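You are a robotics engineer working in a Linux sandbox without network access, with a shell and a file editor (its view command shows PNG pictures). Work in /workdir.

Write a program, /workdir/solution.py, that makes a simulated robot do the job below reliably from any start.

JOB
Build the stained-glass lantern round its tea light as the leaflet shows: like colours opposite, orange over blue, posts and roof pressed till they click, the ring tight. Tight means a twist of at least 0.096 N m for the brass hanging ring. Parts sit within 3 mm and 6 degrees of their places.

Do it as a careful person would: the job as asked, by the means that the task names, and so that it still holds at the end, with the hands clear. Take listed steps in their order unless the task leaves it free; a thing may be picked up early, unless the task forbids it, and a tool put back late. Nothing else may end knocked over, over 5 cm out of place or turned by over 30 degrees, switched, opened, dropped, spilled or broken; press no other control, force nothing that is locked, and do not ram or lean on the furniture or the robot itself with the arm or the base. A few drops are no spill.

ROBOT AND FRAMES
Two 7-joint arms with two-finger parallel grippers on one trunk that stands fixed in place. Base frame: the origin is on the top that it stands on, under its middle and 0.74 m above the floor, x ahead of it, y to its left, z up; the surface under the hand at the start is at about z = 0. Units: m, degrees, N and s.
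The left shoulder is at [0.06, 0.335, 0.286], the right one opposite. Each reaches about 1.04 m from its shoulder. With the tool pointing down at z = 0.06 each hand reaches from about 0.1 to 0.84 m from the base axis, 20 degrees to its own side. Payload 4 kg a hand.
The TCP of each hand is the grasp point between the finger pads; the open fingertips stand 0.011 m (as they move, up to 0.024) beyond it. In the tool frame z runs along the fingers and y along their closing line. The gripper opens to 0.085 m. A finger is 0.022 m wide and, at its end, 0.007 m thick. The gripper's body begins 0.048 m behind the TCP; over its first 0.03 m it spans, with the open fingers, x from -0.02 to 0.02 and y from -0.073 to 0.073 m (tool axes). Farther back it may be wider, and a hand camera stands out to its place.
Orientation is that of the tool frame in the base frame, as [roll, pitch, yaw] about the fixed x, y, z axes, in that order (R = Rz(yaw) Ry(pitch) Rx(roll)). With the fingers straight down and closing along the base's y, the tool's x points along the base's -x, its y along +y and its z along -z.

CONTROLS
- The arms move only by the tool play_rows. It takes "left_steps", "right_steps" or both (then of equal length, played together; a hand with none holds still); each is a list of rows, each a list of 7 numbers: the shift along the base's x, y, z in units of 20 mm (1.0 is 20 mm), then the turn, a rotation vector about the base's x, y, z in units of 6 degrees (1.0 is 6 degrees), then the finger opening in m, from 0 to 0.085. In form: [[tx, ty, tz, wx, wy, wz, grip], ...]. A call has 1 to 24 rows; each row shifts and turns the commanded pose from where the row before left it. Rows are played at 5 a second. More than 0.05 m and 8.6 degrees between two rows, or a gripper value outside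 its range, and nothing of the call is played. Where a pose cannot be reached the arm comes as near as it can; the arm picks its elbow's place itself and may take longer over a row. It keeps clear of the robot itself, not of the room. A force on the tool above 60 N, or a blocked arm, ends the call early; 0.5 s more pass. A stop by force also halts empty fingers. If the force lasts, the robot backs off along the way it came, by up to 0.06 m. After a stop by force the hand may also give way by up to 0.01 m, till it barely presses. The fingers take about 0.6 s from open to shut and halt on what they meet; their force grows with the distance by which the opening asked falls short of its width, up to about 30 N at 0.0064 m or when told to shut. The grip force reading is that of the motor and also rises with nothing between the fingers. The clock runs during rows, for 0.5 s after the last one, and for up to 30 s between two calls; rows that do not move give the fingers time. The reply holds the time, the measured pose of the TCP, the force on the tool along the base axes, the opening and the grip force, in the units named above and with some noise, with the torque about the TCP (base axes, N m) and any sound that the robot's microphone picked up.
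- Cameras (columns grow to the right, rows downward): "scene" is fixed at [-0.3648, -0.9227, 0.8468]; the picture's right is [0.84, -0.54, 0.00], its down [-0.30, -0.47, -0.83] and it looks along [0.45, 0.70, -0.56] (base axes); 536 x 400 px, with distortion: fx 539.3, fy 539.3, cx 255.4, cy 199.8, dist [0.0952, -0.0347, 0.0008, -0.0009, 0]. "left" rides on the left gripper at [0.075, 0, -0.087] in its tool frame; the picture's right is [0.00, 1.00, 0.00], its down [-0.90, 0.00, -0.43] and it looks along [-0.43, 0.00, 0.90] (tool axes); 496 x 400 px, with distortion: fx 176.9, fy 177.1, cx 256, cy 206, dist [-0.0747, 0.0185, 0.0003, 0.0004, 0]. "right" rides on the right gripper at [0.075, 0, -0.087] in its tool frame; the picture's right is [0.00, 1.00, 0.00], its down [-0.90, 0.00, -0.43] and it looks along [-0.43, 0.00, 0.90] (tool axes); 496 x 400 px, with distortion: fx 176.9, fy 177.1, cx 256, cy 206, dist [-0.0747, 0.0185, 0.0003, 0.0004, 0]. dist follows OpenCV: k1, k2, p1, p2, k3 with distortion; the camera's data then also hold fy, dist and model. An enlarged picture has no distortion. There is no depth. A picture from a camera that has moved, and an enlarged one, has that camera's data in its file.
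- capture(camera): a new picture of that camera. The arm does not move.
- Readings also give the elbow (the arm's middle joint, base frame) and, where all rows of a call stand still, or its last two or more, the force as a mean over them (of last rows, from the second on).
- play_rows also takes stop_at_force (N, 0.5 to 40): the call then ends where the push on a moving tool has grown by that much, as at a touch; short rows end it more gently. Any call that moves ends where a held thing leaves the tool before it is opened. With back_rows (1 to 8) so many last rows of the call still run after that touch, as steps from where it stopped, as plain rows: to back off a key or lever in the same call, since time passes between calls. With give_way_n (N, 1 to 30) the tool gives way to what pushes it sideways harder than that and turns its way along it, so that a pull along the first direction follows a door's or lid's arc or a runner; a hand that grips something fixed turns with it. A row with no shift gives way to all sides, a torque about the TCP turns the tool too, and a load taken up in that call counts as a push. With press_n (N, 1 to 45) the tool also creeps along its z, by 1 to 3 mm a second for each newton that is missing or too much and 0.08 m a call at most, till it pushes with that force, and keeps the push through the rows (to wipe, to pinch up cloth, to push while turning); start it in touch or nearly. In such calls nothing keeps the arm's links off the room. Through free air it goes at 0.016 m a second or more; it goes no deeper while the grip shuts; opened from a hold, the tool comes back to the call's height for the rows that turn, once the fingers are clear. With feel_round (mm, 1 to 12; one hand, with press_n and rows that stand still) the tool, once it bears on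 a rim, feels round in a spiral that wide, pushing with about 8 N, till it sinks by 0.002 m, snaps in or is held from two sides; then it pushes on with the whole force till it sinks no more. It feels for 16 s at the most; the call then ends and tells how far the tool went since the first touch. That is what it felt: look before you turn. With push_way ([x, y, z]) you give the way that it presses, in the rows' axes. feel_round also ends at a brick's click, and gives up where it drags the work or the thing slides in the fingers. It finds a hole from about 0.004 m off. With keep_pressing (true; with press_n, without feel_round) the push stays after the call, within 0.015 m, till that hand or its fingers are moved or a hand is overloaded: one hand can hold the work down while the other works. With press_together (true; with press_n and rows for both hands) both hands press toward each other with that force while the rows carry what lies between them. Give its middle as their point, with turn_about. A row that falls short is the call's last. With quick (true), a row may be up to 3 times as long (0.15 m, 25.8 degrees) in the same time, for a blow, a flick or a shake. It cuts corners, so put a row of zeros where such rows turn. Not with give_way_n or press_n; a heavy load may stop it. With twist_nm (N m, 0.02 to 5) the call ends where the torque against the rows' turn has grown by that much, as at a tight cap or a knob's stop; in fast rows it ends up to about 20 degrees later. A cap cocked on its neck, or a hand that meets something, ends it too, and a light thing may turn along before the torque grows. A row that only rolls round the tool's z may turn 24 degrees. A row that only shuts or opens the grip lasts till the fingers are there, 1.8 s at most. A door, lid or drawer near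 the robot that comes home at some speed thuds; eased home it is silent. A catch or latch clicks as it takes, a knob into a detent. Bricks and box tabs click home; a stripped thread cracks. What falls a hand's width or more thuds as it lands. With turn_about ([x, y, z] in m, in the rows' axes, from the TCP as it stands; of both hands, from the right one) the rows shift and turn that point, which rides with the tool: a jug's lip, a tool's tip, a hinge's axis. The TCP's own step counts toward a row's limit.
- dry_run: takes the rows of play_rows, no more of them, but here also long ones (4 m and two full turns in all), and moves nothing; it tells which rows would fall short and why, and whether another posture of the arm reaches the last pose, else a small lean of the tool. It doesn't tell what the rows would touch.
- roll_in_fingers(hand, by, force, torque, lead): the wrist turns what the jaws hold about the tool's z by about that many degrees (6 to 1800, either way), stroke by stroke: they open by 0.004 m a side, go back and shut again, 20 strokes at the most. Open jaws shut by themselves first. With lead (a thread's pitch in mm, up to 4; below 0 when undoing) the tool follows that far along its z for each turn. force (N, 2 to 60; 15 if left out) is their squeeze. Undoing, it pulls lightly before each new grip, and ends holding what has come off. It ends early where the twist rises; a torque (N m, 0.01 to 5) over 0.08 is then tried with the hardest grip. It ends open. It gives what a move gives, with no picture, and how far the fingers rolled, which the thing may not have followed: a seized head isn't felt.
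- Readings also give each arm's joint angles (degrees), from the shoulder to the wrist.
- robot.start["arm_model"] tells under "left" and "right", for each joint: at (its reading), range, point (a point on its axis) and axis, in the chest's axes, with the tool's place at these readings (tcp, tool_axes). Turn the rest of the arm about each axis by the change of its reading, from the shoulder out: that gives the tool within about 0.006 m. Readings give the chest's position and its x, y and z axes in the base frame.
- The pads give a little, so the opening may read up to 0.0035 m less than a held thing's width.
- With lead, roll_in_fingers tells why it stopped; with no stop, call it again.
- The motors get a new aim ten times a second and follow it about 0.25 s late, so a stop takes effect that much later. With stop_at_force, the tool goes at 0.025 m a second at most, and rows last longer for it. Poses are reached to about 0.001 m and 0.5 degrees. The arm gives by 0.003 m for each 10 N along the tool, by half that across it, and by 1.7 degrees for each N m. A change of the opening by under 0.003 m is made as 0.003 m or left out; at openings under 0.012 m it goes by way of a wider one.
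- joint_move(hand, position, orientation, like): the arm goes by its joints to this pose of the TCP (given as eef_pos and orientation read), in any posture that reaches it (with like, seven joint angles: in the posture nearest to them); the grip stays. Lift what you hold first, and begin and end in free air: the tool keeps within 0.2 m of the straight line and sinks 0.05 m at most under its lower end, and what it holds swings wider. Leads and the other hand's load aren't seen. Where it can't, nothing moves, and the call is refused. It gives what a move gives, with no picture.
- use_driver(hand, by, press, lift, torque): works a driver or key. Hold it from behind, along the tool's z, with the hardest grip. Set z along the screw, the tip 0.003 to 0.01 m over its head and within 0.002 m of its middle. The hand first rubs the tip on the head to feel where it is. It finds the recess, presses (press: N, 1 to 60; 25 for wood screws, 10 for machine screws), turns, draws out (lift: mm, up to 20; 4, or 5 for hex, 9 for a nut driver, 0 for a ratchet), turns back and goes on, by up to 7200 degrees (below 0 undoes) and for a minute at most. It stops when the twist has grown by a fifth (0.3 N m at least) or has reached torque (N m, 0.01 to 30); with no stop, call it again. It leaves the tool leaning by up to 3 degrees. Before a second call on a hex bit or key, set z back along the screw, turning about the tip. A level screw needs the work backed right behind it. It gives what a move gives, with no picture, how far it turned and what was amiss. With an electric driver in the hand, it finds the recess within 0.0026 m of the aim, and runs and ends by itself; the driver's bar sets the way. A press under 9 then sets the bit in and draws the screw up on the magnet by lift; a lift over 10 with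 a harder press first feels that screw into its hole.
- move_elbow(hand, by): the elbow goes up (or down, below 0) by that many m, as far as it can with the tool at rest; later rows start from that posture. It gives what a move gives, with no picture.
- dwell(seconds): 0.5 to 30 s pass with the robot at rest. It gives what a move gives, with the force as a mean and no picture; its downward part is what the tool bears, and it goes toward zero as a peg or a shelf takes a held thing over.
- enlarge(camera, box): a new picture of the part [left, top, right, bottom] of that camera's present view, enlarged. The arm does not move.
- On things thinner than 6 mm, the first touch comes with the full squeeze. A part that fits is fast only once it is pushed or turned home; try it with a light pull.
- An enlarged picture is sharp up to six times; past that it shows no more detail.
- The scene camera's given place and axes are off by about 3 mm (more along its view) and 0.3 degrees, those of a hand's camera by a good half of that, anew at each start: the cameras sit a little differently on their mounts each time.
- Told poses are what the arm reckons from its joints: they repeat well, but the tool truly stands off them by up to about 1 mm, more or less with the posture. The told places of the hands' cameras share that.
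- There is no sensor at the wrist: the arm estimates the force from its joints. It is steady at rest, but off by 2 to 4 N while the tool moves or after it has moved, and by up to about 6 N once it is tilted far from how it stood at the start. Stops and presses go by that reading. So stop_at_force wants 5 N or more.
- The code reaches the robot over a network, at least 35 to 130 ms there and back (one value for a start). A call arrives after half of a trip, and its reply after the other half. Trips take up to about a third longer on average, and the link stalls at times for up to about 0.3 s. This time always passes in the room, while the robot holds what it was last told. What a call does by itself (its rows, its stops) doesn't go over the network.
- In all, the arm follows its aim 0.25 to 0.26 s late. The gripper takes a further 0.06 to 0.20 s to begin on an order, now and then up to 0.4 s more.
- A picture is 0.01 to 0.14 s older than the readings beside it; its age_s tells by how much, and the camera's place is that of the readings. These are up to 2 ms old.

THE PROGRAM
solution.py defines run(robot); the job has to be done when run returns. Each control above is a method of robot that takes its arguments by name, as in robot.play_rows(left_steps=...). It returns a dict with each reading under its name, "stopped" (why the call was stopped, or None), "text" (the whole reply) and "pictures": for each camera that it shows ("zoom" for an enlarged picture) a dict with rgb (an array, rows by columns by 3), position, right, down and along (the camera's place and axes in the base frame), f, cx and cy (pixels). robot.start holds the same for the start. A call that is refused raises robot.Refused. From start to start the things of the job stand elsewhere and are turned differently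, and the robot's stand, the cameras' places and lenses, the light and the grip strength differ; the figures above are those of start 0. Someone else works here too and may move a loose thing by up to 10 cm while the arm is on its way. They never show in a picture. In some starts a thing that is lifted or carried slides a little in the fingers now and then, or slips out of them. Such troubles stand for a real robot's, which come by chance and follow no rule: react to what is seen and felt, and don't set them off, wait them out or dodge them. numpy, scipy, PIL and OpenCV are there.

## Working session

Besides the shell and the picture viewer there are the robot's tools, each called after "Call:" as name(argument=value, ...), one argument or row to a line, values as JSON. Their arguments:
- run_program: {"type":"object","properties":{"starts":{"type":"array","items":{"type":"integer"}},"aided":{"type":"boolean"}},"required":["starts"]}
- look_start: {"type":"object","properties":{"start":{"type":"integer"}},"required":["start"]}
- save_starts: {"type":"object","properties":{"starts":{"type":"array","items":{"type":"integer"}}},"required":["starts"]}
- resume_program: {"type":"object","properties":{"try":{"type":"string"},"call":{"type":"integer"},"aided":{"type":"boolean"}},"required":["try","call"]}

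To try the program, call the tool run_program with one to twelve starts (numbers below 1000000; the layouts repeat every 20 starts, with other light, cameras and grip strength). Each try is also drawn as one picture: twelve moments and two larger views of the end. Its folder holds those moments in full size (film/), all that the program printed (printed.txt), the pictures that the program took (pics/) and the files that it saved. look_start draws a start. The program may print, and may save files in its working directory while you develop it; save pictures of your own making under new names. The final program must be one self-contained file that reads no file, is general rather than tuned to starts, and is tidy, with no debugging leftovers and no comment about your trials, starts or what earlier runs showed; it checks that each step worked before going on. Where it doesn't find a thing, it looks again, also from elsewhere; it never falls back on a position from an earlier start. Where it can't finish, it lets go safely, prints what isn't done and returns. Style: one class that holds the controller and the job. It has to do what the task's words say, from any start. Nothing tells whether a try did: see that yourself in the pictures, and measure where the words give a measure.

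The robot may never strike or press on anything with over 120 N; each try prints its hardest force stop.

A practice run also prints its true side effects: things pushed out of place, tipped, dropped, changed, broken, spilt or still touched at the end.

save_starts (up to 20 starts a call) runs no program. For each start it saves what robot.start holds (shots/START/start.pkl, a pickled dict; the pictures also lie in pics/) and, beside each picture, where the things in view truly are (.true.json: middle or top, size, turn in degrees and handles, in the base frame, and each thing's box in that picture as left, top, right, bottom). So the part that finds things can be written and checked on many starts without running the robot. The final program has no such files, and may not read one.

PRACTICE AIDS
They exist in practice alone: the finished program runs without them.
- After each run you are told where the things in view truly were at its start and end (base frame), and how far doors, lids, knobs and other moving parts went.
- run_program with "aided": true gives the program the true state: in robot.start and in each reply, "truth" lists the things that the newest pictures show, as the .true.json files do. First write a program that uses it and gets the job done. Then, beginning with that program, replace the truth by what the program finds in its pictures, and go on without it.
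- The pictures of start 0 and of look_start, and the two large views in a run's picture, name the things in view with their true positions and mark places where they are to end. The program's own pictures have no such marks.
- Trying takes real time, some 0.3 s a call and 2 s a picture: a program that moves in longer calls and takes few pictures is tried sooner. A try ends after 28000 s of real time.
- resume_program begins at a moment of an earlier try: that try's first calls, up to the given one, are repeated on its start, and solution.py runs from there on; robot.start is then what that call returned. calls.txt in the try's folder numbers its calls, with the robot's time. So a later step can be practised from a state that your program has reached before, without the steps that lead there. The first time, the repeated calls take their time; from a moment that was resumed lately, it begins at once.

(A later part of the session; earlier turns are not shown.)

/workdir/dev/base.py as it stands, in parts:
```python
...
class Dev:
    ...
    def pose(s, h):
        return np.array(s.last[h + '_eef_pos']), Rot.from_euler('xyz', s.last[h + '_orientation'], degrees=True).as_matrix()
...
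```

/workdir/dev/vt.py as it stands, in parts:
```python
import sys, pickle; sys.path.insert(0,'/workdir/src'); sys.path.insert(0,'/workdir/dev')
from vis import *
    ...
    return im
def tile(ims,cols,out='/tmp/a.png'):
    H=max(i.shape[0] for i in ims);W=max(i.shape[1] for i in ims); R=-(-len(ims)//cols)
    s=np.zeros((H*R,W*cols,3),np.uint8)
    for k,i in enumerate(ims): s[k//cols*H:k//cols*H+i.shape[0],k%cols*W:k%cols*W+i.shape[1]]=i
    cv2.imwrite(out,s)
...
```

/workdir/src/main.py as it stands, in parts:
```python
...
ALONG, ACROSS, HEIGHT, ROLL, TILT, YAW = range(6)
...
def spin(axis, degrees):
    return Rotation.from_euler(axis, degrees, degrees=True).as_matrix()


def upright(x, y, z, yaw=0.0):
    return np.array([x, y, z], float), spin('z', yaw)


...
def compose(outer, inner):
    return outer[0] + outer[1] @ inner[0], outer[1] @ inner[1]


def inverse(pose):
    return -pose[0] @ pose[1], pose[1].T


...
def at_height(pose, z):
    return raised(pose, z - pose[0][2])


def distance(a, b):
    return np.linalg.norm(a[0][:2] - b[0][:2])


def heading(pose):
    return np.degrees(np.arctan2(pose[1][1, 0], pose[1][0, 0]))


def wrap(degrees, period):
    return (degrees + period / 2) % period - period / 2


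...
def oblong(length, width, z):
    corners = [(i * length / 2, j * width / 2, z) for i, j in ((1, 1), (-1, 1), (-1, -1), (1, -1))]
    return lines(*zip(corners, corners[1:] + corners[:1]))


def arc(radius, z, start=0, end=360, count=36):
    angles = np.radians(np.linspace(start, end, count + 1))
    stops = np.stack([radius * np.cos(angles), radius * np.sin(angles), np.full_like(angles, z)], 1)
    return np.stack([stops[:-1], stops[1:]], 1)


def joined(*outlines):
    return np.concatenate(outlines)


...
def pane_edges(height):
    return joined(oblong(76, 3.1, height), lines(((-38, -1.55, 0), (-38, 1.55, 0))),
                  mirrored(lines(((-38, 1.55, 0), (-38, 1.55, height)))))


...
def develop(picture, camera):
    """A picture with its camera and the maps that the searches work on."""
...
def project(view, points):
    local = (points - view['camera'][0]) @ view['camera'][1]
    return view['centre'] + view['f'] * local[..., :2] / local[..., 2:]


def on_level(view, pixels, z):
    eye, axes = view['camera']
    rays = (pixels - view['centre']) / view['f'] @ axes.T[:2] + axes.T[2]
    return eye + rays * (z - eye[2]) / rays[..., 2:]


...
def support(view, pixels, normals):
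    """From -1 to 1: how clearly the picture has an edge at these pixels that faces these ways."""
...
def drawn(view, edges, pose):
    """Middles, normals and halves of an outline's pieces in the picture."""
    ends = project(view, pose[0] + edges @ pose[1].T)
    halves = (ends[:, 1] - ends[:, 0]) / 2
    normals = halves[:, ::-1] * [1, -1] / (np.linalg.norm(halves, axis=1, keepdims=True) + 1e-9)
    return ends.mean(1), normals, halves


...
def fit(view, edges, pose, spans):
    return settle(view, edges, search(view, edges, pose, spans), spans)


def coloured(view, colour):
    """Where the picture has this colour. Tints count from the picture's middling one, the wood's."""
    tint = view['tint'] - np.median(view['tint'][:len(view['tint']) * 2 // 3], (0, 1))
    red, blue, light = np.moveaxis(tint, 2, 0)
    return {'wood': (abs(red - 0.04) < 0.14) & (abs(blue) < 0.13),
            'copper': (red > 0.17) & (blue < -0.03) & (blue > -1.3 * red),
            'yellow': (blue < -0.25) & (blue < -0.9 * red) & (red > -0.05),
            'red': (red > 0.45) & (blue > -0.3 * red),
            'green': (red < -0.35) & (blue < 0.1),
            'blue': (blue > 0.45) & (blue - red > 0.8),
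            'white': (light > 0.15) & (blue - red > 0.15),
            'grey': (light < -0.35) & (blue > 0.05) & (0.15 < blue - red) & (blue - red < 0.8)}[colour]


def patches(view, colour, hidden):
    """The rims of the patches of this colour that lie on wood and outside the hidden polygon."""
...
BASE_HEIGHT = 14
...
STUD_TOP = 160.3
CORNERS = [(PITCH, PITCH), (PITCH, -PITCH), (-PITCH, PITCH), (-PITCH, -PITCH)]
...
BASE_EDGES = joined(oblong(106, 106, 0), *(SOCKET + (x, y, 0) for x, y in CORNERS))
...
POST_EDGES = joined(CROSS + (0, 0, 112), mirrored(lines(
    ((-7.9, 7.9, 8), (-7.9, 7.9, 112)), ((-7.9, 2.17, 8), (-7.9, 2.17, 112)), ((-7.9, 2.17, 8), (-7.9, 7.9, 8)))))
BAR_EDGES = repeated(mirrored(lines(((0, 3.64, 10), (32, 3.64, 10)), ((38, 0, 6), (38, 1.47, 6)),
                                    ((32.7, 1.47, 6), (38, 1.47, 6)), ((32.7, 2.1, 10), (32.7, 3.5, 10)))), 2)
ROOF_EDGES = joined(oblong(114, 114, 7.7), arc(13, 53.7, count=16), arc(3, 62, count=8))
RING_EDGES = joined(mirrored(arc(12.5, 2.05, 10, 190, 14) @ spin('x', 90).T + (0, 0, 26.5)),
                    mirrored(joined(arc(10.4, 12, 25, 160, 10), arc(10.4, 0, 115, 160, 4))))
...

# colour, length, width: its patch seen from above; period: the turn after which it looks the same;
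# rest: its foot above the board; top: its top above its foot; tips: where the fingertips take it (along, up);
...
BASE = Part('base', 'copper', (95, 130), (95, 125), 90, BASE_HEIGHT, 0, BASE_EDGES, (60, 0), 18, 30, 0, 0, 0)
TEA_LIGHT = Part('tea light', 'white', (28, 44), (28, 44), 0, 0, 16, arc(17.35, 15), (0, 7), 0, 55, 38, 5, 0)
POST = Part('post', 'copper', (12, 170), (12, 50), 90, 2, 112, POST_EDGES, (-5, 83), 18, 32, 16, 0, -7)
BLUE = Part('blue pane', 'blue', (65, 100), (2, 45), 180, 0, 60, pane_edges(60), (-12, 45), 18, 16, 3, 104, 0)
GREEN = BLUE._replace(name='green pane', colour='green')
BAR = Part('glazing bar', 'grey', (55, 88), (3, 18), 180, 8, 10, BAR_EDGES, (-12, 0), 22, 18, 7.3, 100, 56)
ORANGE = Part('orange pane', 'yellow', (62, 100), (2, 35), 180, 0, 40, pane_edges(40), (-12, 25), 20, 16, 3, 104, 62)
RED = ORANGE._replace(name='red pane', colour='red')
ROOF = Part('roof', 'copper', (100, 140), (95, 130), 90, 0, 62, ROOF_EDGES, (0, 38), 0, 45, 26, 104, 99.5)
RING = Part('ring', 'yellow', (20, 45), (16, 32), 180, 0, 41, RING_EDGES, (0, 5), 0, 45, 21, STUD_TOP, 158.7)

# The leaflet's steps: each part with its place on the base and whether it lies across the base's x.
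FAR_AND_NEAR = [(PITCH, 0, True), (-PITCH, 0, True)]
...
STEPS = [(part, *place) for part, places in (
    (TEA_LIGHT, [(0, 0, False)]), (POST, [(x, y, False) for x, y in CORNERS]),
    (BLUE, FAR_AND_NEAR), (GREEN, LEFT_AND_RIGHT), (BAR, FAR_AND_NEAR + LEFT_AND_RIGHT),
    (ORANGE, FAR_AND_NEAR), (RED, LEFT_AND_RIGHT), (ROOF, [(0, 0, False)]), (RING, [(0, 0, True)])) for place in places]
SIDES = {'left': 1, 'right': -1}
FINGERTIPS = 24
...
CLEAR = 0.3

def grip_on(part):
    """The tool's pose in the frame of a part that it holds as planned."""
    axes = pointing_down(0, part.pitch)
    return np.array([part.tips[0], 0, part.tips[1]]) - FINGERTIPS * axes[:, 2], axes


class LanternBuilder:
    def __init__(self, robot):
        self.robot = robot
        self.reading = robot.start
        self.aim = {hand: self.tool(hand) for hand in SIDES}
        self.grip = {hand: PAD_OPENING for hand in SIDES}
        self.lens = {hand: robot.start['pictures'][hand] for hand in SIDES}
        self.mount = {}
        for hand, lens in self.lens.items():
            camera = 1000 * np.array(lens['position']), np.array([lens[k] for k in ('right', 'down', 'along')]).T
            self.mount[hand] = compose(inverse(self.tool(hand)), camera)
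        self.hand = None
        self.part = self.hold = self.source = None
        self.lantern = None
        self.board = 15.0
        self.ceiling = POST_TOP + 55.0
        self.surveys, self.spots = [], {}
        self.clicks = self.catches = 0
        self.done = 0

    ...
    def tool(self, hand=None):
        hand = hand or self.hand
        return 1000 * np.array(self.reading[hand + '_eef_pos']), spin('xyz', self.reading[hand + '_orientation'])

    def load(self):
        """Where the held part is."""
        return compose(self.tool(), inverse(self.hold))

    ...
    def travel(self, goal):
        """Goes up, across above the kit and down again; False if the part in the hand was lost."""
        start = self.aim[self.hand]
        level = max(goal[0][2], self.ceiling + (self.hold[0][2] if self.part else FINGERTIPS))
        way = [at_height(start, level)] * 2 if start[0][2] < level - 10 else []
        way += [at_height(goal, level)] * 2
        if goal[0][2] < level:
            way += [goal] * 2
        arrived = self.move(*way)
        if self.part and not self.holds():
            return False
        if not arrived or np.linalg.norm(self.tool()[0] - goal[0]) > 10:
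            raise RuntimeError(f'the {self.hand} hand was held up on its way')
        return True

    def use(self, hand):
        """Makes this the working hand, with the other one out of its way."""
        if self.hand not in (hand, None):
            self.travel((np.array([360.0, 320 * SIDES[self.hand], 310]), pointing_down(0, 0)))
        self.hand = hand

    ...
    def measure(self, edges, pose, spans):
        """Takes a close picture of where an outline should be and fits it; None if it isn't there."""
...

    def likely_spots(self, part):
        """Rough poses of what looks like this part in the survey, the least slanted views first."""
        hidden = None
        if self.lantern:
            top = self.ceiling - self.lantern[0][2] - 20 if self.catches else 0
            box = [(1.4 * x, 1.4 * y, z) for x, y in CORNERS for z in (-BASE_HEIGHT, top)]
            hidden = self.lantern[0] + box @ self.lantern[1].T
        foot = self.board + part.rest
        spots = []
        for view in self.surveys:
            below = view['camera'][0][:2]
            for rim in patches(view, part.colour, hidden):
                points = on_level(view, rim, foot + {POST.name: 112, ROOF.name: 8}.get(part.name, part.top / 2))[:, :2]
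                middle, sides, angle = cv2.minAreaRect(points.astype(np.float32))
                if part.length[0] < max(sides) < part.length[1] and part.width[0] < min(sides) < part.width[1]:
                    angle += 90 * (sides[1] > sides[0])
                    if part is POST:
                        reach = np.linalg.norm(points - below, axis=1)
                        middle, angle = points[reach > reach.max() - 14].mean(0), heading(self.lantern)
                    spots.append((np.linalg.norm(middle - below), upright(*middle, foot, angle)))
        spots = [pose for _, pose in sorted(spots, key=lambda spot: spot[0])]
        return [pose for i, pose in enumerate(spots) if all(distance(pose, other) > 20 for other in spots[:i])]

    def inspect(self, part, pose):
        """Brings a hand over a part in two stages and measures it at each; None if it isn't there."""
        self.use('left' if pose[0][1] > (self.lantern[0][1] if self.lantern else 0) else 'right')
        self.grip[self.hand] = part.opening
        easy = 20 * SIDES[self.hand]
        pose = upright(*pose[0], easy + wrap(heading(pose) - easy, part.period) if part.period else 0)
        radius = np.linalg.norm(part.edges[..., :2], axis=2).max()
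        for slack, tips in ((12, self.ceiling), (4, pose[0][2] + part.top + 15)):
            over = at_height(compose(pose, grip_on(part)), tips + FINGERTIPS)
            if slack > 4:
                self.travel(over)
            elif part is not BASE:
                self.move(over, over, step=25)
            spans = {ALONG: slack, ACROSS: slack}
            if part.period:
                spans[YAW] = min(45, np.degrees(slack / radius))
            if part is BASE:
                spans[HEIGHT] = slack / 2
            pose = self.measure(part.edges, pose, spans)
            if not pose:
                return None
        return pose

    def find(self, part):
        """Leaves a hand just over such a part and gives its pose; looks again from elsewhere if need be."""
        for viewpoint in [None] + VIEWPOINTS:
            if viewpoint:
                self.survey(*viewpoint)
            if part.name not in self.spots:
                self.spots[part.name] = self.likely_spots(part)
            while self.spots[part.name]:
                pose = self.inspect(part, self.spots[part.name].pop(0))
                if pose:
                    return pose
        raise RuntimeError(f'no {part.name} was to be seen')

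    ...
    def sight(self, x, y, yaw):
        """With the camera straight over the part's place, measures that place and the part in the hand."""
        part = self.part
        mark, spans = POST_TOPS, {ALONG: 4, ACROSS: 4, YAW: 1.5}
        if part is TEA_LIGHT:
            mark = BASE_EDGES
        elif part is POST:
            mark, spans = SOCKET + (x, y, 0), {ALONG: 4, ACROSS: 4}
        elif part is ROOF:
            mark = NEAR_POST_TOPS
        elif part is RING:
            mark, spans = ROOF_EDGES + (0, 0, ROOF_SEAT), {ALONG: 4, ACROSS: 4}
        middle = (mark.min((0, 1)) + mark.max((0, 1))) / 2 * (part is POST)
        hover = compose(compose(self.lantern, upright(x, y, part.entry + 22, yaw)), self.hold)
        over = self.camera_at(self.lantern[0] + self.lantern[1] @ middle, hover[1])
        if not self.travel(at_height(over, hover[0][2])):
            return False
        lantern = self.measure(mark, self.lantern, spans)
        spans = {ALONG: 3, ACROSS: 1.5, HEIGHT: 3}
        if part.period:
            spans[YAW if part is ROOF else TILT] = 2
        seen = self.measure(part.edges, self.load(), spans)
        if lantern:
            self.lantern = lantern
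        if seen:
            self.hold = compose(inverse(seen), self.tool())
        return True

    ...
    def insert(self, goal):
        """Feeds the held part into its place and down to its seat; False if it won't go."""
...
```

```bash
cd /workdir; cat > dev/t.py <<'E'
import sys, pickle, glob; sys.path.insert(0,'/workdir/src')
from main import *
np.set_printoptions(precision=2,suppress=True,linewidth=220)
def V(path):
    d=pickle.load(open(path+'.pkl','rb')); p=d['pic']
    cam=d.get('camera') or (1000*np.array(p['position']),np.array([p[k] for k in ('right','down','along')]).T)
    if 'rgb' not in p: p['rgb']=cv2.imread(path+'.png')[:,:,::-1].copy()
    v=develop(p,cam); v['rgb']=p['rgb']; v.update({k:x for k,x in d.items() if k not in('pic','camera')}); return v
def tool(v,h): return 1000*np.array(v['read'][h+'_eef_pos']), spin('xyz',v['read'][h+'_orientation'])
def draw(v, items, s=3, pad=14, size=None, txt=''):
    E=[project(v,p[0]+e@p[1].T) for e,p in items]
    A=np.concatenate(E).reshape(-1,2); lo=np.clip(A.min(0)-pad,0,[480,380]).astype(int); hi=np.clip(A.max(0)+pad,lo+10,[495,393]).astype(int)
    im=v['rgb'][lo[1]:hi[1],lo[0]:hi[0],::-1]
    if size: s=min(size[0]/im.shape[1],size[1]/im.shape[0])
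    im=cv2.resize((255*(im/255.)**0.75).astype(np.uint8),None,fx=s,fy=s,interpolation=cv2.INTER_CUBIC)
    for k,e in enumerate(E):
        for a,b in (e-lo+0.5)*s-0.5:
            m=(a+b)/2; a=m+(a-m)*.5; b=m+(b-m)*.5
            cv2.line(im,tuple((a*16).astype(int)),tuple((b*16).astype(int)),[(255,255,0),(255,0,255),(0,255,255)][k%3],1,cv2.LINE_AA,4)
    if size:
        o=np.zeros((size[1],size[0],3),np.uint8); o[:im.shape[0],:im.shape[1]]=im[:size[1],:size[0]]; im=o
    cv2.putText(im,txt,(2,12),0,0.4,(0,0,0),3); cv2.putText(im,txt,(2,12),0,0.4,(255,255,255),1)
    return im
def tile(ims,cols,out='/tmp/a.png'):
    H=max(i.shape[0] for i in ims);W=max(i.shape[1] for i in ims); R=-(-len(ims)//cols)
    s=np.zeros((H*R,W*cols,3),np.uint8)
    for k,i in enumerate(ims): s[k//cols*H:k//cols*H+i.shape[0],k%cols*W:k%cols*W+i.shape[1]]=i
    cv2.imwrite(out,s)
def rel(a,b):
    d=compose(inverse(a),b); return np.r_[d[0],np.degrees(Rotation.from_matrix(d[1]).as_rotvec())]
def misses(view, edges, pose, width=2.0):
    steps=np.arange(-4.5,4.6,0.25)
    middles, normals, half = drawn(view, edges, pose)
    grid = middles[:, None] + steps[:, None] * normals[:, None]
    profile = sum(cv2.remap(view['planes'], (grid + t * half[:, None]).astype(np.float32), None, cv2.INTER_CUBIC, borderMode=cv2.BORDER_REPLICATE) for t in (-0.7, 0, 0.7))
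    slope = np.linalg.norm(profile[:, 2:] - profile[:, :-2], axis=2)
    peak=(slope*np.exp(-(steps[1:-1]/width)**2/4)).argmax(1); m=steps[1:-1][peak]
    return m, normals, support(view,middles+m[:,None]*normals,normals)
E
cat > /tmp/s.py <<'E'
import sys; sys.path.insert(0,'/workdir/dev')
from t import *
import time
b=LanternBuilder.__new__(LanternBuilder); b.board=15; b.ceiling=158; b.catches=0
for s in range(101,107):
    b.surveys=[V(f'runs/010_start{s}/sv_{h}') for h in ('left','right')]
    print(s); t=time.time()
    for part in (BASE,TEA_LIGHT,POST,BLUE,GREEN,BAR,ORANGE,RED,ROOF,RING):
        b.lantern=None if part is BASE else upright(231,-50,29)
        print('  ',part.name,[(round(p[0][0]),round(p[0][1]),round(wrap(heading(p),part.period or 1))) for p in b.likely_spots(part)])
    print(time.time()-t)
E
python3 /tmp/s.py
```

```text
101
   base [(325, -242, 0), (232, -56, 0)]
   tea light [(318, 200, 0)]
   post [(218, -366, 0), (274, -426, 0), (222, -419, 0), (226, -467, 0)]
   blue pane [(205, 109, 0), (206, 63, 0)]
   green pane [(204, 199, 0), (204, 154, 0)]
   glazing bar [(211, 244, 0), (210, 284, 0), (210, 325, 0), (211, 365, 0)]
   orange pane [(211, -212, 0), (211, -169, 0), (264, -450, 78), (208, -449, 67)]
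   red pane [(210, -258, 1), (210, -302, 0)]
   roof [(325, -242, 0)]
   ring [(319, 280, 56)]
0.26624178886413574
102
   base [(323, -240, 0), (229, -52, 0)]
   tea light [(319, 200, 0), (66, -430, 0)]
   post [(215, -366, 0), (384, 409, 0), (273, -426, 0), (220, -419, 0), (225, -466, 0)]
   blue pane [(205, 109, 0), (205, 64, 0)]
   green pane [(205, 200, 0), (205, 154, 0)]
   glazing bar [(212, 245, 0), (212, 286, 0), (212, 326, 0), (214, 368, 0)]
   orange pane [(209, -211, 0), (209, -166, 0), (267, -450, 79), (202, -447, 63)]
   red pane [(207, -257, 0), (209, -301, 0)]
   roof [(323, -240, 0)]
   ring [(320, 280, 56)]
0.2579042911529541
103
   base [(324, -241, 1), (230, -52, 0)]
   tea light [(319, 199, 0)]
   post [(216, -369, 0), (273, -430, 0), (221, -424, 0), (228, -466, 0)]
   blue pane [(206, 108, 0), (207, 63, 0)]
   green pane [(205, 198, 0), (205, 153, 0)]
   glazing bar [(212, 243, 0), (212, 283, 0), (212, 323, 0), (213, 365, 0)]
   orange pane [(209, -211, 0), (208, -166, 0), (267, -453, 78)]
   red pane [(209, -257, 0), (209, -302, 0)]
   roof [(324, -241, 1)]
   ring [(318, 279, 45), (286, -544, -1)]
0.25566792488098145
104
   base [(321, -240, 0), (228, -54, 0)]
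   tea light [(320, 199, 0)]
   post [(215, -365, 0), (271, -424, 0), (220, -417, 0), (222, -466, 0)]
   blue pane [(208, 108, 0), (208, 64, 0)]
   green pane [(205, 199, 0), (207, 153, 0)]
   glazing bar [(214, 244, 0), (213, 283, 0), (214, 324, 0), (214, 365, 0)]
   orange pane [(208, -211, 0), (208, -167, 0), (267, -449, 80), (203, -452, 65)]
   red pane [(208, -256, 0), (208, -301, 0)]
   roof [(321, -241, 0)]
   ring [(320, 278, -50)]
0.25003743171691895
105
   base [(325, -238, 0), (232, -51, 0)]
   tea light [(320, 198, 0)]
   post [(217, -364, 0), (274, -423, 0), (222, -418, 0), (226, -465, 0)]
   blue pane [(207, 107, 0), (207, 62, 0)]
   green pane [(206, 198, 0), (206, 152, 0)]
   glazing bar [(214, 243, 0), (213, 282, 0), (213, 322, 0), (214, 364, 0)]
   orange pane [(211, -208, 0), (211, -164, 0), (272, -445, 82), (209, -447, 62)]
   red pane [(210, -254, 0), (210, -299, 0)]
   roof [(325, -238, 0)]
   ring [(321, 278, 58)]
0.24847102165222168
106
   base [(323, -241, 0), (231, -54, 2)]
   tea light [(317, 197, 0)]
   post [(216, -366, 0), (273, -426, 0), (221, -420, 0), (224, -468, 0)]
   blue pane [(205, 106, 0), (205, 62, 0)]
   green pane [(204, 197, 0), (205, 151, 0)]
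   glazing bar [(211, 242, 0), (211, 282, 0), (211, 321, 0), (213, 362, 0)]
   orange pane [(209, -211, 0), (210, -167, 0), (269, -451, 81)]
   red pane [(209, -257, 0), (209, -302, 0)]
   roof [(323, -241, 0)]
   ring [(318, 277, 45), (283, -542, -8)]
0.26010704040527344
```

```bash
cd /workdir; python3 - <<'E'
import re
s=open('src/main.py').read()
s=s.replace("(blue < -0.25) & (blue < -0.9 * red) & (red > -0.05)","(blue < -0.25) & (blue < -1.2 * red) & (red > -0.05)")
old=s[s.index("    def likely_spots"):s.index("    def inspect")]
new='''    def likely_spots(self, part):
        """Rough poses of what looks like this part in the survey, the clearest first."""
        hidden = None
        if self.lantern:
            top = self.ceiling - self.lantern[0][2] - 20 if self.catches else 0
            box = [(1.4 * x, 1.4 * y, z) for x, y in CORNERS for z in (-BASE_HEIGHT, top)]
            hidden = self.lantern[0] + box @ self.lantern[1].T
        foot = self.board + part.rest
        level = foot + np.median(part.edges[..., 2])
        spots = []
        for view in self.surveys:
            for rim in patches(view, part.colour, hidden):
                points = on_level(view, rim, level)[:, :2]
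                middle, sides, angle = cv2.minAreaRect(points.astype(np.float32))
                if not (part.length[0] < max(sides) < part.length[1] and part.width[0] < min(sides) < part.width[1]):
                    continue
                seeds = [upright(*middle, foot, angle + 90 * (sides[1] > sides[0]))]
                if part is POST:
                    seeds = [upright(*point, foot, heading(self.lantern)) for point in points[::12]]
                spots += [fit(view, part.edges, seed, {ALONG: 9, ACROSS: 9}) for seed in seeds]
        self.dbg=sorted(spots, key=lambda spot: -spot[1])
        spots = [pose for pose, clarity in sorted(spots, key=lambda spot: -spot[1])
                 if clarity > 0.1 and 130 < pose[0][0] < 450 and abs(pose[0][1]) < 530]
        return [pose for i, pose in enumerate(spots) if all(distance(pose, other) > 20 for other in spots[:i])]

'''
s=s.replace(old,new)
open('src/main.py','w').write(s)
E
cat > /tmp/s.py <<'E'
import sys; sys.path.insert(0,'/workdir/dev')
from t import *
import time
b=LanternBuilder.__new__(LanternBuilder); b.board=15; b.ceiling=158; b.catches=0
for s in range(101,107):
    b.surveys=[V(f'runs/010_start{s}/sv_{h}') for h in ('left','right')]
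    print(s); t=time.time()
    for part in (BASE,TEA_LIGHT,POST,BLUE,GREEN,BAR,ORANGE,RED,ROOF,RING):
        b.lantern=None if part is BASE else upright(231,-50,29)
        L=b.likely_spots(part); Q={id(p):q for p,q in b.dbg}
        print('  ',part.name,[(round(p[0][0]),round(p[0][1]),round(wrap(heading(p),part.period or 1)),round(float(Q[id(p)]),2)) for p in L])
    print(time.time()-t)
E
python3 /tmp/s.py
```

```text
101
   base [(228, -49, 1, 0.68), (323, -240, 0, 0.22)]
   tea light [(318, 200, 0, 0.78)]
   post [(218, -425, 0, 0.55), (273, -425, 0, 0.5), (273, -366, 0, 0.48), (219, -366, 0, 0.42), (262, -458, 0, 0.12), (241, -323, 0, 0.11)]
   blue pane [(212, 110, 0, 0.5), (225, 81, 0, 0.36)]
   green pane [(207, 200, 0, 0.43), (212, 155, 0, 0.4)]
   glazing bar [(211, 324, 0, 0.52), (211, 363, 0, 0.48), (212, 244, 0, 0.47), (212, 284, 0, 0.46)]
   orange pane [(224, -173, 0, 0.41), (212, -213, 0, 0.22)]
   red pane [(224, -257, 1, 0.48), (211, -304, 0, 0.42)]
   roof [(326, -242, 0, 0.47)]
   ring [(316, 283, 56, 0.15)]
0.5500826835632324
102
   base [(228, -50, 0, 0.71), (321, -238, 0, 0.16)]
   tea light [(319, 200, 0, 0.79)]
   post [(216, -425, 0, 0.57), (272, -425, 0, 0.53), (272, -365, 0, 0.51), (216, -365, 0, 0.46), (292, -413, 0, 0.23), (260, -458, 0, 0.15), (249, -322, 0, 0.14), (335, 413, 0, 0.13), (365, 418, 0, 0.12), (399, 366, 0, 0.12), (425, 392, 0, 0.11), (429, 364, 0, 0.11)]
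   blue pane [(212, 110, 0, 0.46), (225, 84, 0, 0.35)]
   green pane [(207, 152, 0, 0.4), (207, 201, 0, 0.39)]
   glazing bar [(213, 325, 0, 0.43), (213, 365, 0, 0.41), (212, 245, 0, 0.38), (214, 285, 0, 0.38)]
   orange pane [(223, -165, 0, 0.32), (210, -210, 0, 0.3)]
   red pane [(210, -255, 0, 0.34), (211, -300, 0, 0.33)]
   roof [(323, -240, 0, 0.49)]
   ring [(319, 281, 56, 0.21)]
0.7139501571655273
103
   base [(229, -50, 0, 0.7), (322, -238, 1, 0.15)]
   tea light [(319, 200, 0, 0.79)]
   post [(217, -428, 0, 0.57), (273, -428, 0, 0.54), (273, -368, 0, 0.51), (216, -368, 0, 0.47), (294, -409, 0, 0.23), (244, -409, 0, 0.2), (261, -460, 0, 0.17), (246, -318, 0, 0.12)]
   blue pane [(210, 64, 0, 0.48), (211, 109, 0, 0.44)]
   green pane [(225, 200, 0, 0.51), (213, 155, 0, 0.38)]
   glazing bar [(212, 363, 0, 0.41), (212, 323, 0, 0.4), (212, 283, 0, 0.38), (208, 243, 0, 0.36)]
   orange pane [(224, -211, 1, 0.47), (218, -165, 0, 0.36)]
   red pane [(211, -305, 0, 0.39), (211, -256, 0, 0.35)]
   roof [(324, -241, 1, 0.53)]
   ring [(317, 284, 45, 0.16)]
0.5595026016235352
104
   base [(227, -53, 0, 0.69), (320, -241, 0, 0.19)]
   tea light [(320, 200, 0, 0.82)]
   post [(216, -423, 0, 0.53), (271, -423, 0, 0.52), (271, -364, 0, 0.49), (216, -364, 0, 0.42), (259, -457, 0, 0.17), (239, -322, 0, 0.12), (210, -463, 0, 0.11)]
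   blue pane [(214, 65, 0, 0.53), (214, 110, 0, 0.43)]
   green pane [(210, 200, 0, 0.4), (214, 155, 0, 0.35)]
   glazing bar [(214, 244, 0, 0.43), (214, 283, 0, 0.41), (214, 323, 0, 0.4), (214, 362, 0, 0.39)]
   orange pane [(213, -166, 0, 0.28), (209, -211, 0, 0.26)]
   red pane [(209, -302, 0, 0.39), (208, -254, 0, 0.31)]
   roof [(322, -240, 0, 0.46)]
   ring [(327, 282, -50, 0.2)]
0.5366404056549072
105
   base [(230, -52, 0, 0.72), (331, -236, 0, 0.15)]
   tea light [(320, 198, 0, 0.79)]
   post [(218, -423, 0, 0.57), (274, -423, 0, 0.52), (274, -363, 0, 0.47), (218, -363, 0, 0.45), (247, -400, 0, 0.17), (261, -456, 0, 0.14), (246, -321, 0, 0.11)]
   blue pane [(213, 64, 0, 0.53), (213, 108, 0, 0.46)]
   green pane [(226, 198, 0, 0.49), (209, 151, 0, 0.38)]
   glazing bar [(214, 322, 0, 0.49), (214, 361, 0, 0.43), (213, 282, 0, 0.4), (214, 242, 0, 0.33)]
   orange pane [(217, -163, 0, 0.29), (212, -209, 0, 0.22)]
   red pane [(212, -301, 0, 0.39), (213, -252, 0, 0.28)]
   roof [(326, -238, 0, 0.44)]
   ring [(319, 278, 58, 0.17)]
0.5478441715240479
106
   base [(228, -52, -1, 0.7), (321, -240, 0, 0.18)]
   tea light [(318, 197, 0, 0.79)]
   post [(217, -425, 0, 0.56), (272, -425, 0, 0.54), (273, -365, 0, 0.49), (217, -366, 0, 0.45), (250, -367, 0, 0.18), (260, -458, 0, 0.16), (250, -323, 0, 0.11)]
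   blue pane [(212, 108, 0, 0.52), (225, 82, 0, 0.38)]
   green pane [(212, 153, 0, 0.41), (207, 198, 0, 0.4)]
   glazing bar [(212, 321, 0, 0.47), (212, 281, 0, 0.42), (212, 360, 0, 0.42), (212, 241, 0, 0.41)]
   orange pane [(223, -211, 1, 0.51), (222, -164, 0, 0.34)]
   red pane [(210, -304, 0, 0.44), (210, -256, 0, 0.36)]
   roof [(324, -241, 0, 0.49)]
   ring [(317, 279, 45, 0.19)]
0.5594906806945801
```

```bash
cd /workdir; python3 - <<'E'
s=open('src/main.py').read()
old=s[s.index("# colour, length, width: its patch"):s.index("# The leaflet's steps")]
new='''# colour, length, width, level: its patch seen from above, and how high over its foot that lies;
# period: the turn after which it looks the same; rest: its foot above the board; top: its height;
# tips: where the fingertips take it (along, up); pitch: the hand's lean; opening, held: the gap before and on it;
# entry, seat: its foot above the base as it enters its place and as it comes to rest there.
Part = namedtuple('Part', 'name colour length width level period rest top edges tips pitch opening held entry seat')
BASE = Part('base', 'copper', (95, 130), (95, 125), 0, 90, BASE_HEIGHT, 0, BASE_EDGES, (45, 0), 18, 30, 0, 0, 0)
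TEA_LIGHT = Part('tea light', 'white', (28, 44), (28, 44), 15, 0, 0, 16, arc(17.35, 15), (0, 7), 0, 55, 38, 5, 0)
POST = Part('post', 'copper', (12, 170), (12, 50), 112, 90, 2, 112, POST_EDGES, (-5, 83), 18, 32, 16, 0, -7)
BLUE = Part('blue pane', 'blue', (65, 100), (2, 42), 38, 180, 0, 60, pane_edges(60), (-12, 45), 18, 16, 3, 104, 0)
GREEN = BLUE._replace(name='green pane', colour='green')
BAR = Part('glazing bar', 'grey', (55, 88), (3, 18), 6, 180, 8, 10, BAR_EDGES, (-12, 0), 22, 18, 7.3, 100, 56)
RED = Part('red pane', 'red', (62, 100), (2, 30), 26, 180, 0, 40, pane_edges(40), (-12, 25), 20, 16, 3, 104, 62)
ORANGE = RED._replace(name='orange pane', colour='yellow')
ROOF = Part('roof', 'copper', (100, 140), (95, 130), 8, 90, 0, 62, ROOF_EDGES, (0, 38), 0, 45, 26, 104, 99.5)
RING = Part('ring', 'yellow', (20, 45), (16, 32), 14, 180, 0, 41, RING_EDGES, (0, 5), 0, 45, 21, STUD_TOP, 158.7)

'''
s=s.replace(old,new)
old=s[s.index("    def likely_spots"):s.index("    def find(")]
new='''    def likely_spots(self, part):
        """Rough poses of what looks like this part in the survey, the least slanted sights first."""
        hidden = None
        if self.lantern:
            top = self.ceiling - self.lantern[0][2] - 20 if self.catches else 0
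            box = [(1.4 * x, 1.4 * y, z) for x, y in CORNERS for z in (-BASE_HEIGHT, top)]
            hidden = self.lantern[0] + box @ self.lantern[1].T
        foot = self.board + part.rest
        spots = []
        for view in self.surveys:
            for rim in patches(view, part.colour, hidden):
                points = on_level(view, rim, foot + part.level)[:, :2]
                middle, sides, angle = cv2.minAreaRect(points.astype(np.float32))
                if not (part.length[0] < max(sides) < part.length[1] and part.width[0] < min(sides) < part.width[1]):
                    continue
                poses = [upright(*middle, foot, angle + 90 * (sides[1] > sides[0]))]
                if part is POST:
                    poses = [upright(*point, foot, heading(self.lantern)) for point in points[::12]]
                if part.colour == 'copper':
                    fits = [fit(view, part.edges, pose, {ALONG: 9, ACROSS: 9}) for pose in poses]
                    poses = [pose for pose, clarity in fits if clarity > CLEAR]
                spots += [(distance(pose, view['camera']), pose) for pose in poses if within_reach(pose)]
        spots = [pose for _, pose in sorted(spots, key=lambda spot: spot[0])]
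        return [pose for i, pose in enumerate(spots) if all(distance(pose, other) > 25 for other in spots[:i])]

    def inspect(self, part, pose):
        """Brings a hand down over a part in two stages and measures it at each; None if it isn't there."""
        self.use('left' if pose[0][1] > (self.lantern[0][1] if self.lantern else 0) else 'right')
        self.grip[self.hand] = part.opening
        easy = 20 * SIDES[self.hand]
        slim = np.abs(part.edges[..., :2]).max() < 15
        for slack, turn, tips in ((12, part.period / 2 if slim else 6, self.ceiling),
                                  (4, 8 if slim else 2, pose[0][2] + max(part.top + 15, 70 * (part is BASE)))):
            pose = upright(*pose[0], easy + wrap(heading(pose) - easy, part.period) if part.period else 0)
            self.travel(at_height(compose(pose, grip_on(part)), tips + FINGERTIPS))
            spans = {ALONG: slack, ACROSS: slack, HEIGHT: slack / 2 * (part is BASE), YAW: turn * bool(part.period)}
            pose = self.measure(part.edges, pose, {way: span for way, span in spans.items() if span})
            if not pose:
                return None
        return pose

'''
s=s.replace(old,new)
s=s.replace('''def grip_on(part):''','''def within_reach(pose):
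    return 130 < pose[0][0] < 450 and abs(pose[0][1]) < 530


def grip_on(part):''')
open('src/main.py','w').write(s)
E
cat > /tmp/s.py <<'E'
import sys; sys.path.insert(0,'/workdir/dev')
from t import *
import time
b=LanternBuilder.__new__(LanternBuilder); b.board=15; b.ceiling=158; b.catches=0
for s in range(101,107):
    b.surveys=[V(f'runs/010_start{s}/sv_{h}') for h in ('left','right')]
    o=[]
    for part in (BASE,TEA_LIGHT,POST,BLUE,GREEN,BAR,ORANGE,RED,ROOF,RING):
        b.lantern=None if part is BASE else upright(231,-50,29)
        L=b.likely_spots(part)
        o+=[part.name[:4],*[(round(p[0][0]),round(p[0][1])) for p in L]]
    print(s,*o)
ims=[]
def T(path,part,pose,spans):
    v=V(path); t=time.time(); p,q=fit(v,part.edges,pose,spans); print(path.split('/')[-1],rel(pose,p),round(q,2),round(time.time()-t,2)); ims.append(draw(v,[(part.edges,p)],size=(300,300),txt=path.split('/')[-1]))
R='runs/007_start0/'
S={ALONG:4,ACROSS:4,YAW:2}
T(R+'tea_look',TEA_LIGHT,upright(320,200,15),{ALONG:12,ACROSS:12})
T(R+'post0_look',POST,upright(273,-365,17),{ALONG:12,ACROSS:12,YAW:45})
T(R+'post2_look',POST,upright(217,-365,17),{ALONG:12,ACROSS:12,YAW:45})
T(R+'tall0_look',BLUE,upright(213,65,15),{ALONG:12,ACROSS:12,YAW:6})
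T(R+'bar0_look',BAR,upright(213,245,23),{ALONG:12,ACROSS:12,YAW:6})
T(R+'short0_look',RED,upright(213,-165,15),{ALONG:12,ACROSS:12,YAW:6})
import os
print([f for f in os.listdir('runs/008_start0') if f.endswith('pkl')],[f for f in os.listdir('runs/011_start0') if f.endswith('pkl')])
T('runs/008_start0/roof_look',ROOF,upright(324,-240,15),{ALONG:12,ACROSS:12,YAW:6})
T('runs/008_start0/ring_look',RING,upright(320,280,15,90),{ALONG:4,ACROSS:4,YAW:8})
for s in (101,103): T(f'runs/010_start{s}/ring',RING,upright(320,280,15,45),{ALONG:12,ACROSS:12,YAW:90})
for n,part,h in (('tea_over',TEA_LIGHT,'left'),('post0_over',POST,'right'),('post2_over',POST,'right'),('tall0_over',BLUE,'left'),('tall2_over',BLUE,'left'),('bar0_over',BAR,'left'),('short2_over',RED,'right')):
    v=V(R+n); T(R+n,part,compose(tool(v,h),inverse(grip_on(part))),{ALONG:3,ACROSS:3,HEIGHT:3,**({TILT:2} if part.period else {})})
for n,part,h in (('roof_view',ROOF,'right'),('ring_over',RING,'left')):
    try:
        v=V('runs/008_start0/'+n); T('runs/008_start0/'+n,part,compose(tool(v,h),inverse(grip_on(part))),{ALONG:3,ACROSS:3,HEIGHT:3,TILT:2})
    except Exception as e: print(e)
tile(ims,5)
E
python3 /tmp/s.py
```

```text
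101 base (231, -54) tea  (318, 200) post (278, -361) (229, -372) (274, -419) (222, -420) blue (208, 111) (209, 67) gree (207, 200) (207, 155) glaz (211, 244) (210, 284) (210, 324) (212, 365) oran (214, -213) (214, -169) red  (212, -258) (212, -301) roof (326, -242) ring (319, 281)
102 base (229, -51) tea  (319, 201) post (277, -360) (221, -360) (272, -425) (216, -425) blue (208, 111) (208, 68) gree (207, 201) (208, 156) glaz (212, 245) (212, 286) (213, 326) (214, 367) oran (211, -211) (211, -167) red  (209, -256) (211, -299) roof (323, -240) ring (320, 281)
103 base (229, -50) tea  (319, 200) post (278, -362) (217, -368) (273, -428) (221, -423) blue (209, 111) (210, 66) gree (207, 199) (208, 154) glaz (213, 243) (212, 283) (212, 323) (213, 365) oran (211, -211) (210, -167) red  (211, -257) (211, -301) roof (324, -241) ring (318, 280)
104 base (227, -53) tea  (320, 200) post (271, -364) (221, -359) (271, -423) (216, -423) blue (211, 111) (211, 67) gree (208, 199) (210, 155) glaz (214, 244) (213, 283) (214, 323) (215, 365) oran (210, -211) (210, -168) red  (210, -255) (210, -299) roof (322, -240) ring (319, 279)
105 base (231, -49) tea  (320, 198) post (278, -358) (218, -363) (274, -423) (222, -417) blue (210, 110) (210, 66) gree (209, 198) (209, 153) glaz (214, 243) (213, 282) (213, 322) (215, 364) oran (213, -208) (213, -165) red  (212, -254) (212, -297) roof (326, -238) ring (321, 279)
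106 base (230, -52) tea  (317, 197) post (277, -360) (217, -366) (272, -425) (221, -420) blue (208, 109) (207, 66) gree (207, 197) (208, 152) glaz (212, 242) (211, 282) (211, 321) (213, 362) oran (211, -212) (212, -168) red  (211, -256) (211, -300) roof (324, -241) ring (318, 278)
tea_look [0.98 1.45 0.   0.   0.   0.  ] 0.83 0.01
post0_look [-1.26  0.16  0.    0.    0.    0.07] 0.35 0.43
post2_look [-1.35  0.08  0.    0.    0.    0.53] 0.38 0.43
tall0_look [ 1.02  1.5   0.    0.    0.   -0.16] 0.69 0.08
bar0_look [ 1.17  1.61  0.    0.    0.   -0.09] 0.72 0.1
short0_look [-1.17  0.09  0.    0.    0.    0.11] 0.69 0.07
['roof_after.pkl', 'pushed.pkl', 'roof_side2.pkl', 'ring_over.pkl', 'roof_view.pkl', 'roof_look.pkl', 'ring_look.pkl', 'roof_side.pkl', 'freed.pkl', 'roof_over.pkl'] ['s3.pkl', 's1.pkl', 's0.pkl', 's2.pkl']
roof_look [-2.44  0.44  0.    0.    0.    0.69] 0.45 0.08
ring_look [0.18 1.35 0.   0.   0.   0.63] 0.54 0.07
ring [-0.71  0.73  0.    0.    0.   45.12] 0.43 2.26
ring [-0.63  0.55  0.    0.    0.   45.03] 0.49 2.35
tea_over [0.35 1.38 1.12 0.   0.   0.  ] 0.7 0.01
post0_over [-1.12  0.57 -3.69  0.    0.44 -0.  ] 0.6 0.97
post2_over [-1.07  0.25 -4.16  0.    0.56  0.  ] 0.69 0.98
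tall0_over [ 0.89  1.33 -1.87 -0.    0.03 -0.  ] 0.64 0.24
tall2_over [ 1.6   1.9  -6.14  0.    0.2  -0.  ] 0.67 0.23
bar0_over [-0.31  1.6  -1.57 -0.   -0.19 -0.  ] 0.38 0.08
short2_over [-1.25  0.05 -7.21  0.   -0.28 -0.  ] 0.55 0.14
roof_view [ 0.25 -0.6  -1.54 -0.    0.31  0.  ] 0.45 0.01
ring_over [ 2.15  1.42 -3.51  0.   -2.72  0.  ] 0.51 1.15
```

View /tmp/a.png

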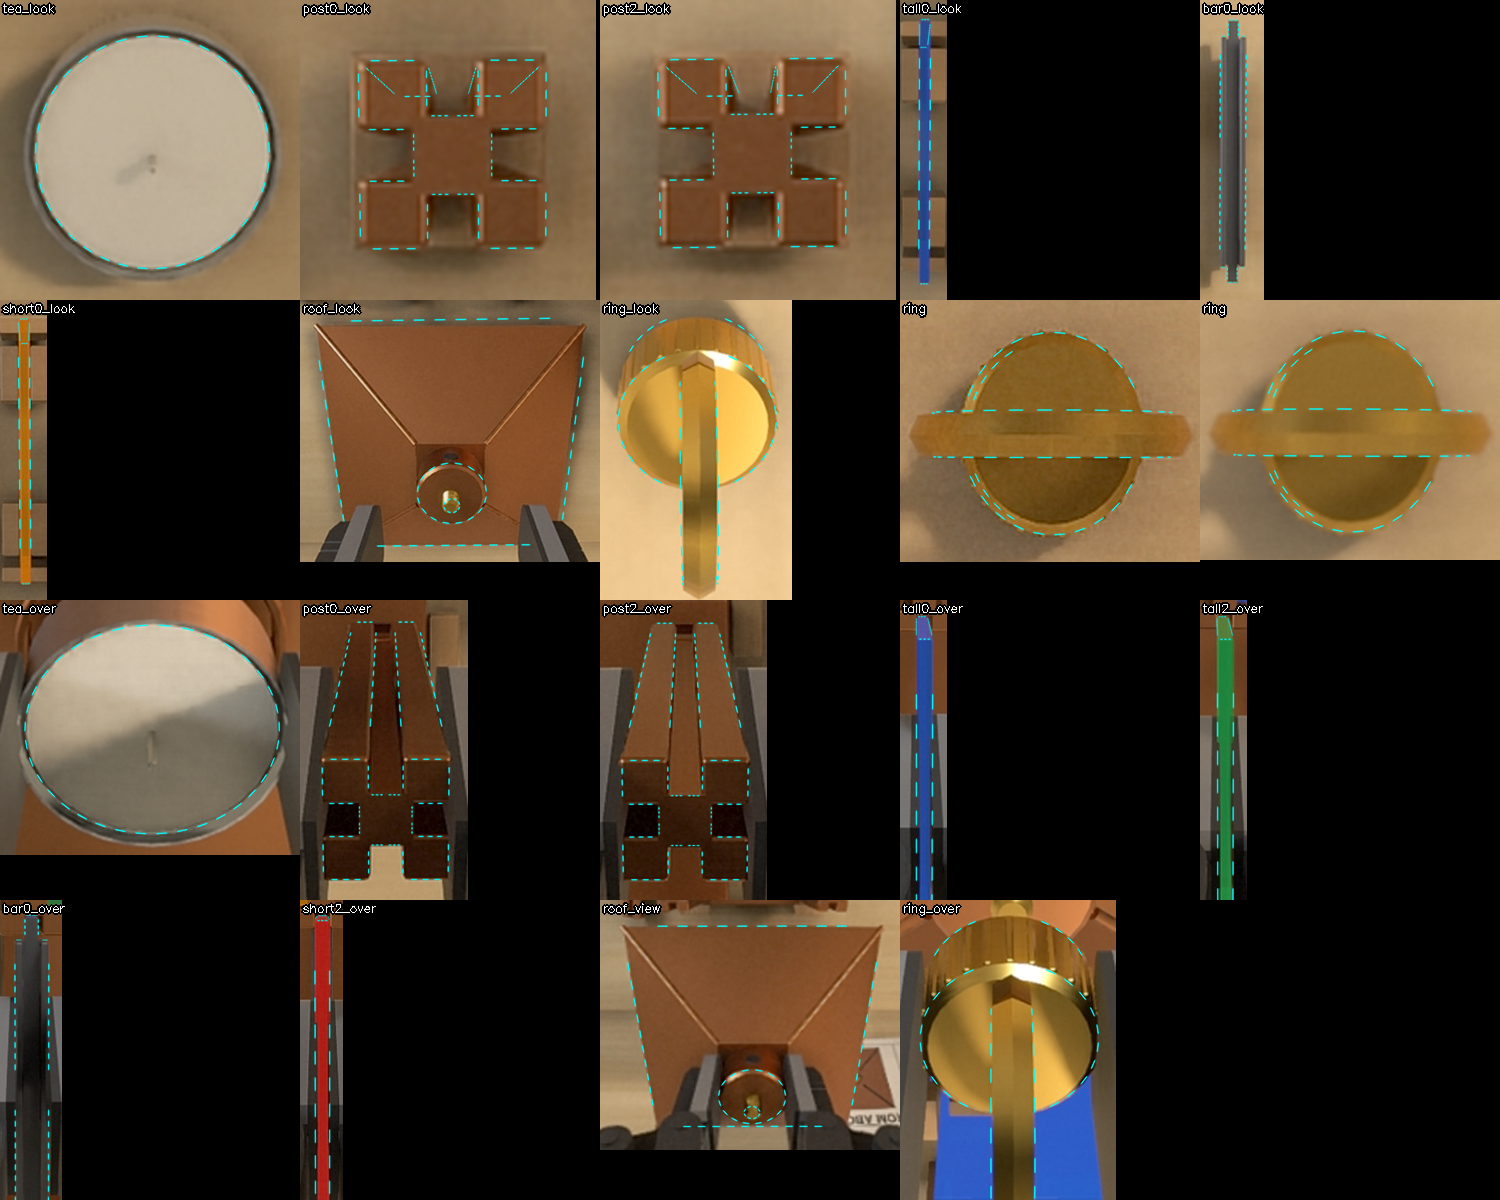

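```bash
cd /workdir; cat > dev/debug.py <<'E'


# ======== development layer
import pickle as _pickle, traceback as _tb
np.set_printoptions(precision=2, suppress=True, linewidth=200)
_fit = fit
_LAST = {}
def fit(view, edges, pose, spans):
    _LAST['fit'] = _fit(view, edges, pose, spans)
    return _LAST['fit']
def _rel(a, b):
    d = compose(inverse(a), b); return np.r_[d[0], np.degrees(Rotation.from_matrix(d[1]).as_rotvec())]
_LOG = open('log.txt', 'w')
def _log(*a): print(*a, file=_LOG, flush=True)
class Dev(LanternBuilder):
    n = 0; calls = 0; where = ()
    def call(self, control, **a):
        r = super().call(control, **a); self.calls += 1
        h = self.hand; L = self.reading
        if control == 'enlarge': self.raw = r['pictures']['zoom']
        else:
            rows = a.get(h + '_steps', [])
            foot = ''
            if self.part: foot = f'foot {self.load()[0]} rot {np.degrees(Rotation.from_matrix(self.load()[1]).as_rotvec())}'
            _log(f'    #{self.calls} t{L["t"]} {"/".join(self.where[1:])} {h[0]} n{len(rows)} tcp {self.tool()[0]} {foot} F{L[h + "_wrist_force"]} Tz {L[h + "_torque"][2]} op {1000 * L[h + "_opening"]:.1f}')
        if r.get('heard') or (r.get('stopped') and 'as much as was asked' not in r['stopped']):
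            _log(f'  !! #{self.calls} t{L["t"]} step {self.done} {"/".join(self.where)} heard={r.get("heard")} clicks={self.clicks} stopped={r.get("stopped")}')
        return r
    def picture(self, box):
        v = super().picture(box); self.n += 1
        self.name = f'p{self.n:03d}_{self.done:02d}_{self.where[-1] if self.where else ""}'
        cv2.imwrite(self.name + '.png', self.raw['rgb'][:, :, ::-1])
        self.rec = {'pic': {k: x for k, x in self.raw.items() if k != 'rgb'}, 'camera': v['camera'], 'tool': self.tool(), 'hand': self.hand,
                    'hold': self.hold if self.part else None, 'part': STEPS[min(self.done, 18)][0].name, 'truth': self.reading.get('truth'), 'lantern': self.lantern}
        _pickle.dump(self.rec, open(self.name + '.pkl', 'wb'))
        return v
    def measure(self, edges, pose, spans, *a, **k):
        r = super().measure(edges, pose, spans, *a, **k)
        found, q = _LAST['fit']
        self.rec.update(edges=edges, guess=pose, spans=spans, found=found, q=q)
        _pickle.dump(self.rec, open(self.name + '.pkl', 'wb'))
        _log(f'  M {self.name} q={q:.2f} at {found[0]} yaw {heading(found):.1f} change {_rel(pose, found)}')
        return r
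def _wrap(name):
    f = getattr(LanternBuilder, name)
    def g(self, *a, **k):
        self.where += (name,)
        if name == 'mount_part':
            _log(f'== step {self.done} {a[0].name} {a[1:]} call {self.calls} t {self.reading["t"]}')
            _pickle.dump({k: v for k, v in vars(self).items() if k in ('aim', 'grip', 'mount', 'hand', 'lantern', 'board', 'ceiling', 'clicks', 'catches', 'done', 'calls', 'n')}, open(f'state{self.done:02d}.pkl', 'wb'))
        try:
            r = f(self, *a, **k)
            if r is False or (r is None and name == 'inspect'): _log(f'  !! #{self.calls} step {self.done} {name} -> {r}')
            if name == 'sink': _log(f'  S sink left {r:.1f}')
            return r
        finally:
            self.where = self.where[:-1]
    setattr(Dev, name, g)
for _n in [n for n in vars(LanternBuilder) if callable(getattr(LanternBuilder, n)) and n not in
           ('__init__', 'call', 'tool', 'load', 'holds', 'rows_to', 'move', 'picture', 'measure', 'camera_at', 'carry', 'run', 'build', 'likely_spots')]:
    _wrap(_n)
def run(robot):
    d = Dev(robot)
    try:
        d.run()
    except Exception:
        print(_tb.format_exc())
    print('t', d.reading['t'], 'calls', d.calls, 'pictures', d.n, 'clicks', d.clicks)
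E
cat > dev/mk.sh <<'E'
#!/bin/bash
cd /workdir; if [ "$1" = final ]; then cp src/main.py solution.py; else cat src/main.py dev/debug.py $@ > solution.py; fi; python3 -m pyflakes solution.py 2>/dev/null | grep -v redefinition; python3 -c "import ast;ast.parse(open('/workdir/solution.py').read())"
E
chmod +x dev/mk.sh
python3 - <<'E'
s=open('/workdir/src/main.py').read()
s=s.replace('''        spans = {ALONG: 3, ACROSS: 1.5, HEIGHT: 3}
        if part.period:
            spans[YAW if part is ROOF else TILT] = 2
''','''        spans = {ALONG: 3, ACROSS: 1.5}
''')
s=s.replace("ROOF_EDGES = joined(oblong(114, 114, 7.7), arc(13, 53.7, count=16), arc(3, 62, count=8))","ROOF_EDGES = joined(oblong(114, 114, 7.7), arc(13, 53.7, count=30), arc(3, 62, count=12))")
s=s.replace("way = [at_height(start, level)] * 2 if start[0][2] < level - 10 else []\n        way += [at_height(goal, level)] * 2\n        if goal[0][2] < level:\n            way += [goal] * 2\n",
"way = [at_height(start, level)] * 2 * (start[0][2] < level - 10) + [at_height(goal, level)] * 2\n        way = way * int(distance(start, goal) > 15) + [goal] * 2\n")
s=s.replace("* (start[0][2] < level - 10)","* int(start[0][2] < level - 10)")
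open('/workdir/src/main.py','w').write(s)
E
sed -n '/def travel/,/def use/p' src/main.py; dev/mk.sh
```

```text
    def travel(self, goal):
        """Goes up, across above the kit and down again; False if the part in the hand was lost."""
        start = self.aim[self.hand]
        level = max(goal[0][2], self.ceiling + (self.hold[0][2] if self.part else FINGERTIPS))
        way = [at_height(start, level)] * 2 * int(start[0][2] < level - 10) + [at_height(goal, level)] * 2
        way = way * int(distance(start, goal) > 15) + [goal] * 2
        arrived = self.move(*way)
        if self.part and not self.holds():
            return False
        if not arrived or np.linalg.norm(self.tool()[0] - goal[0]) > 10:
            raise RuntimeError(f'the {self.hand} hand was held up on its way')
        return True

    def use(self, hand):
```

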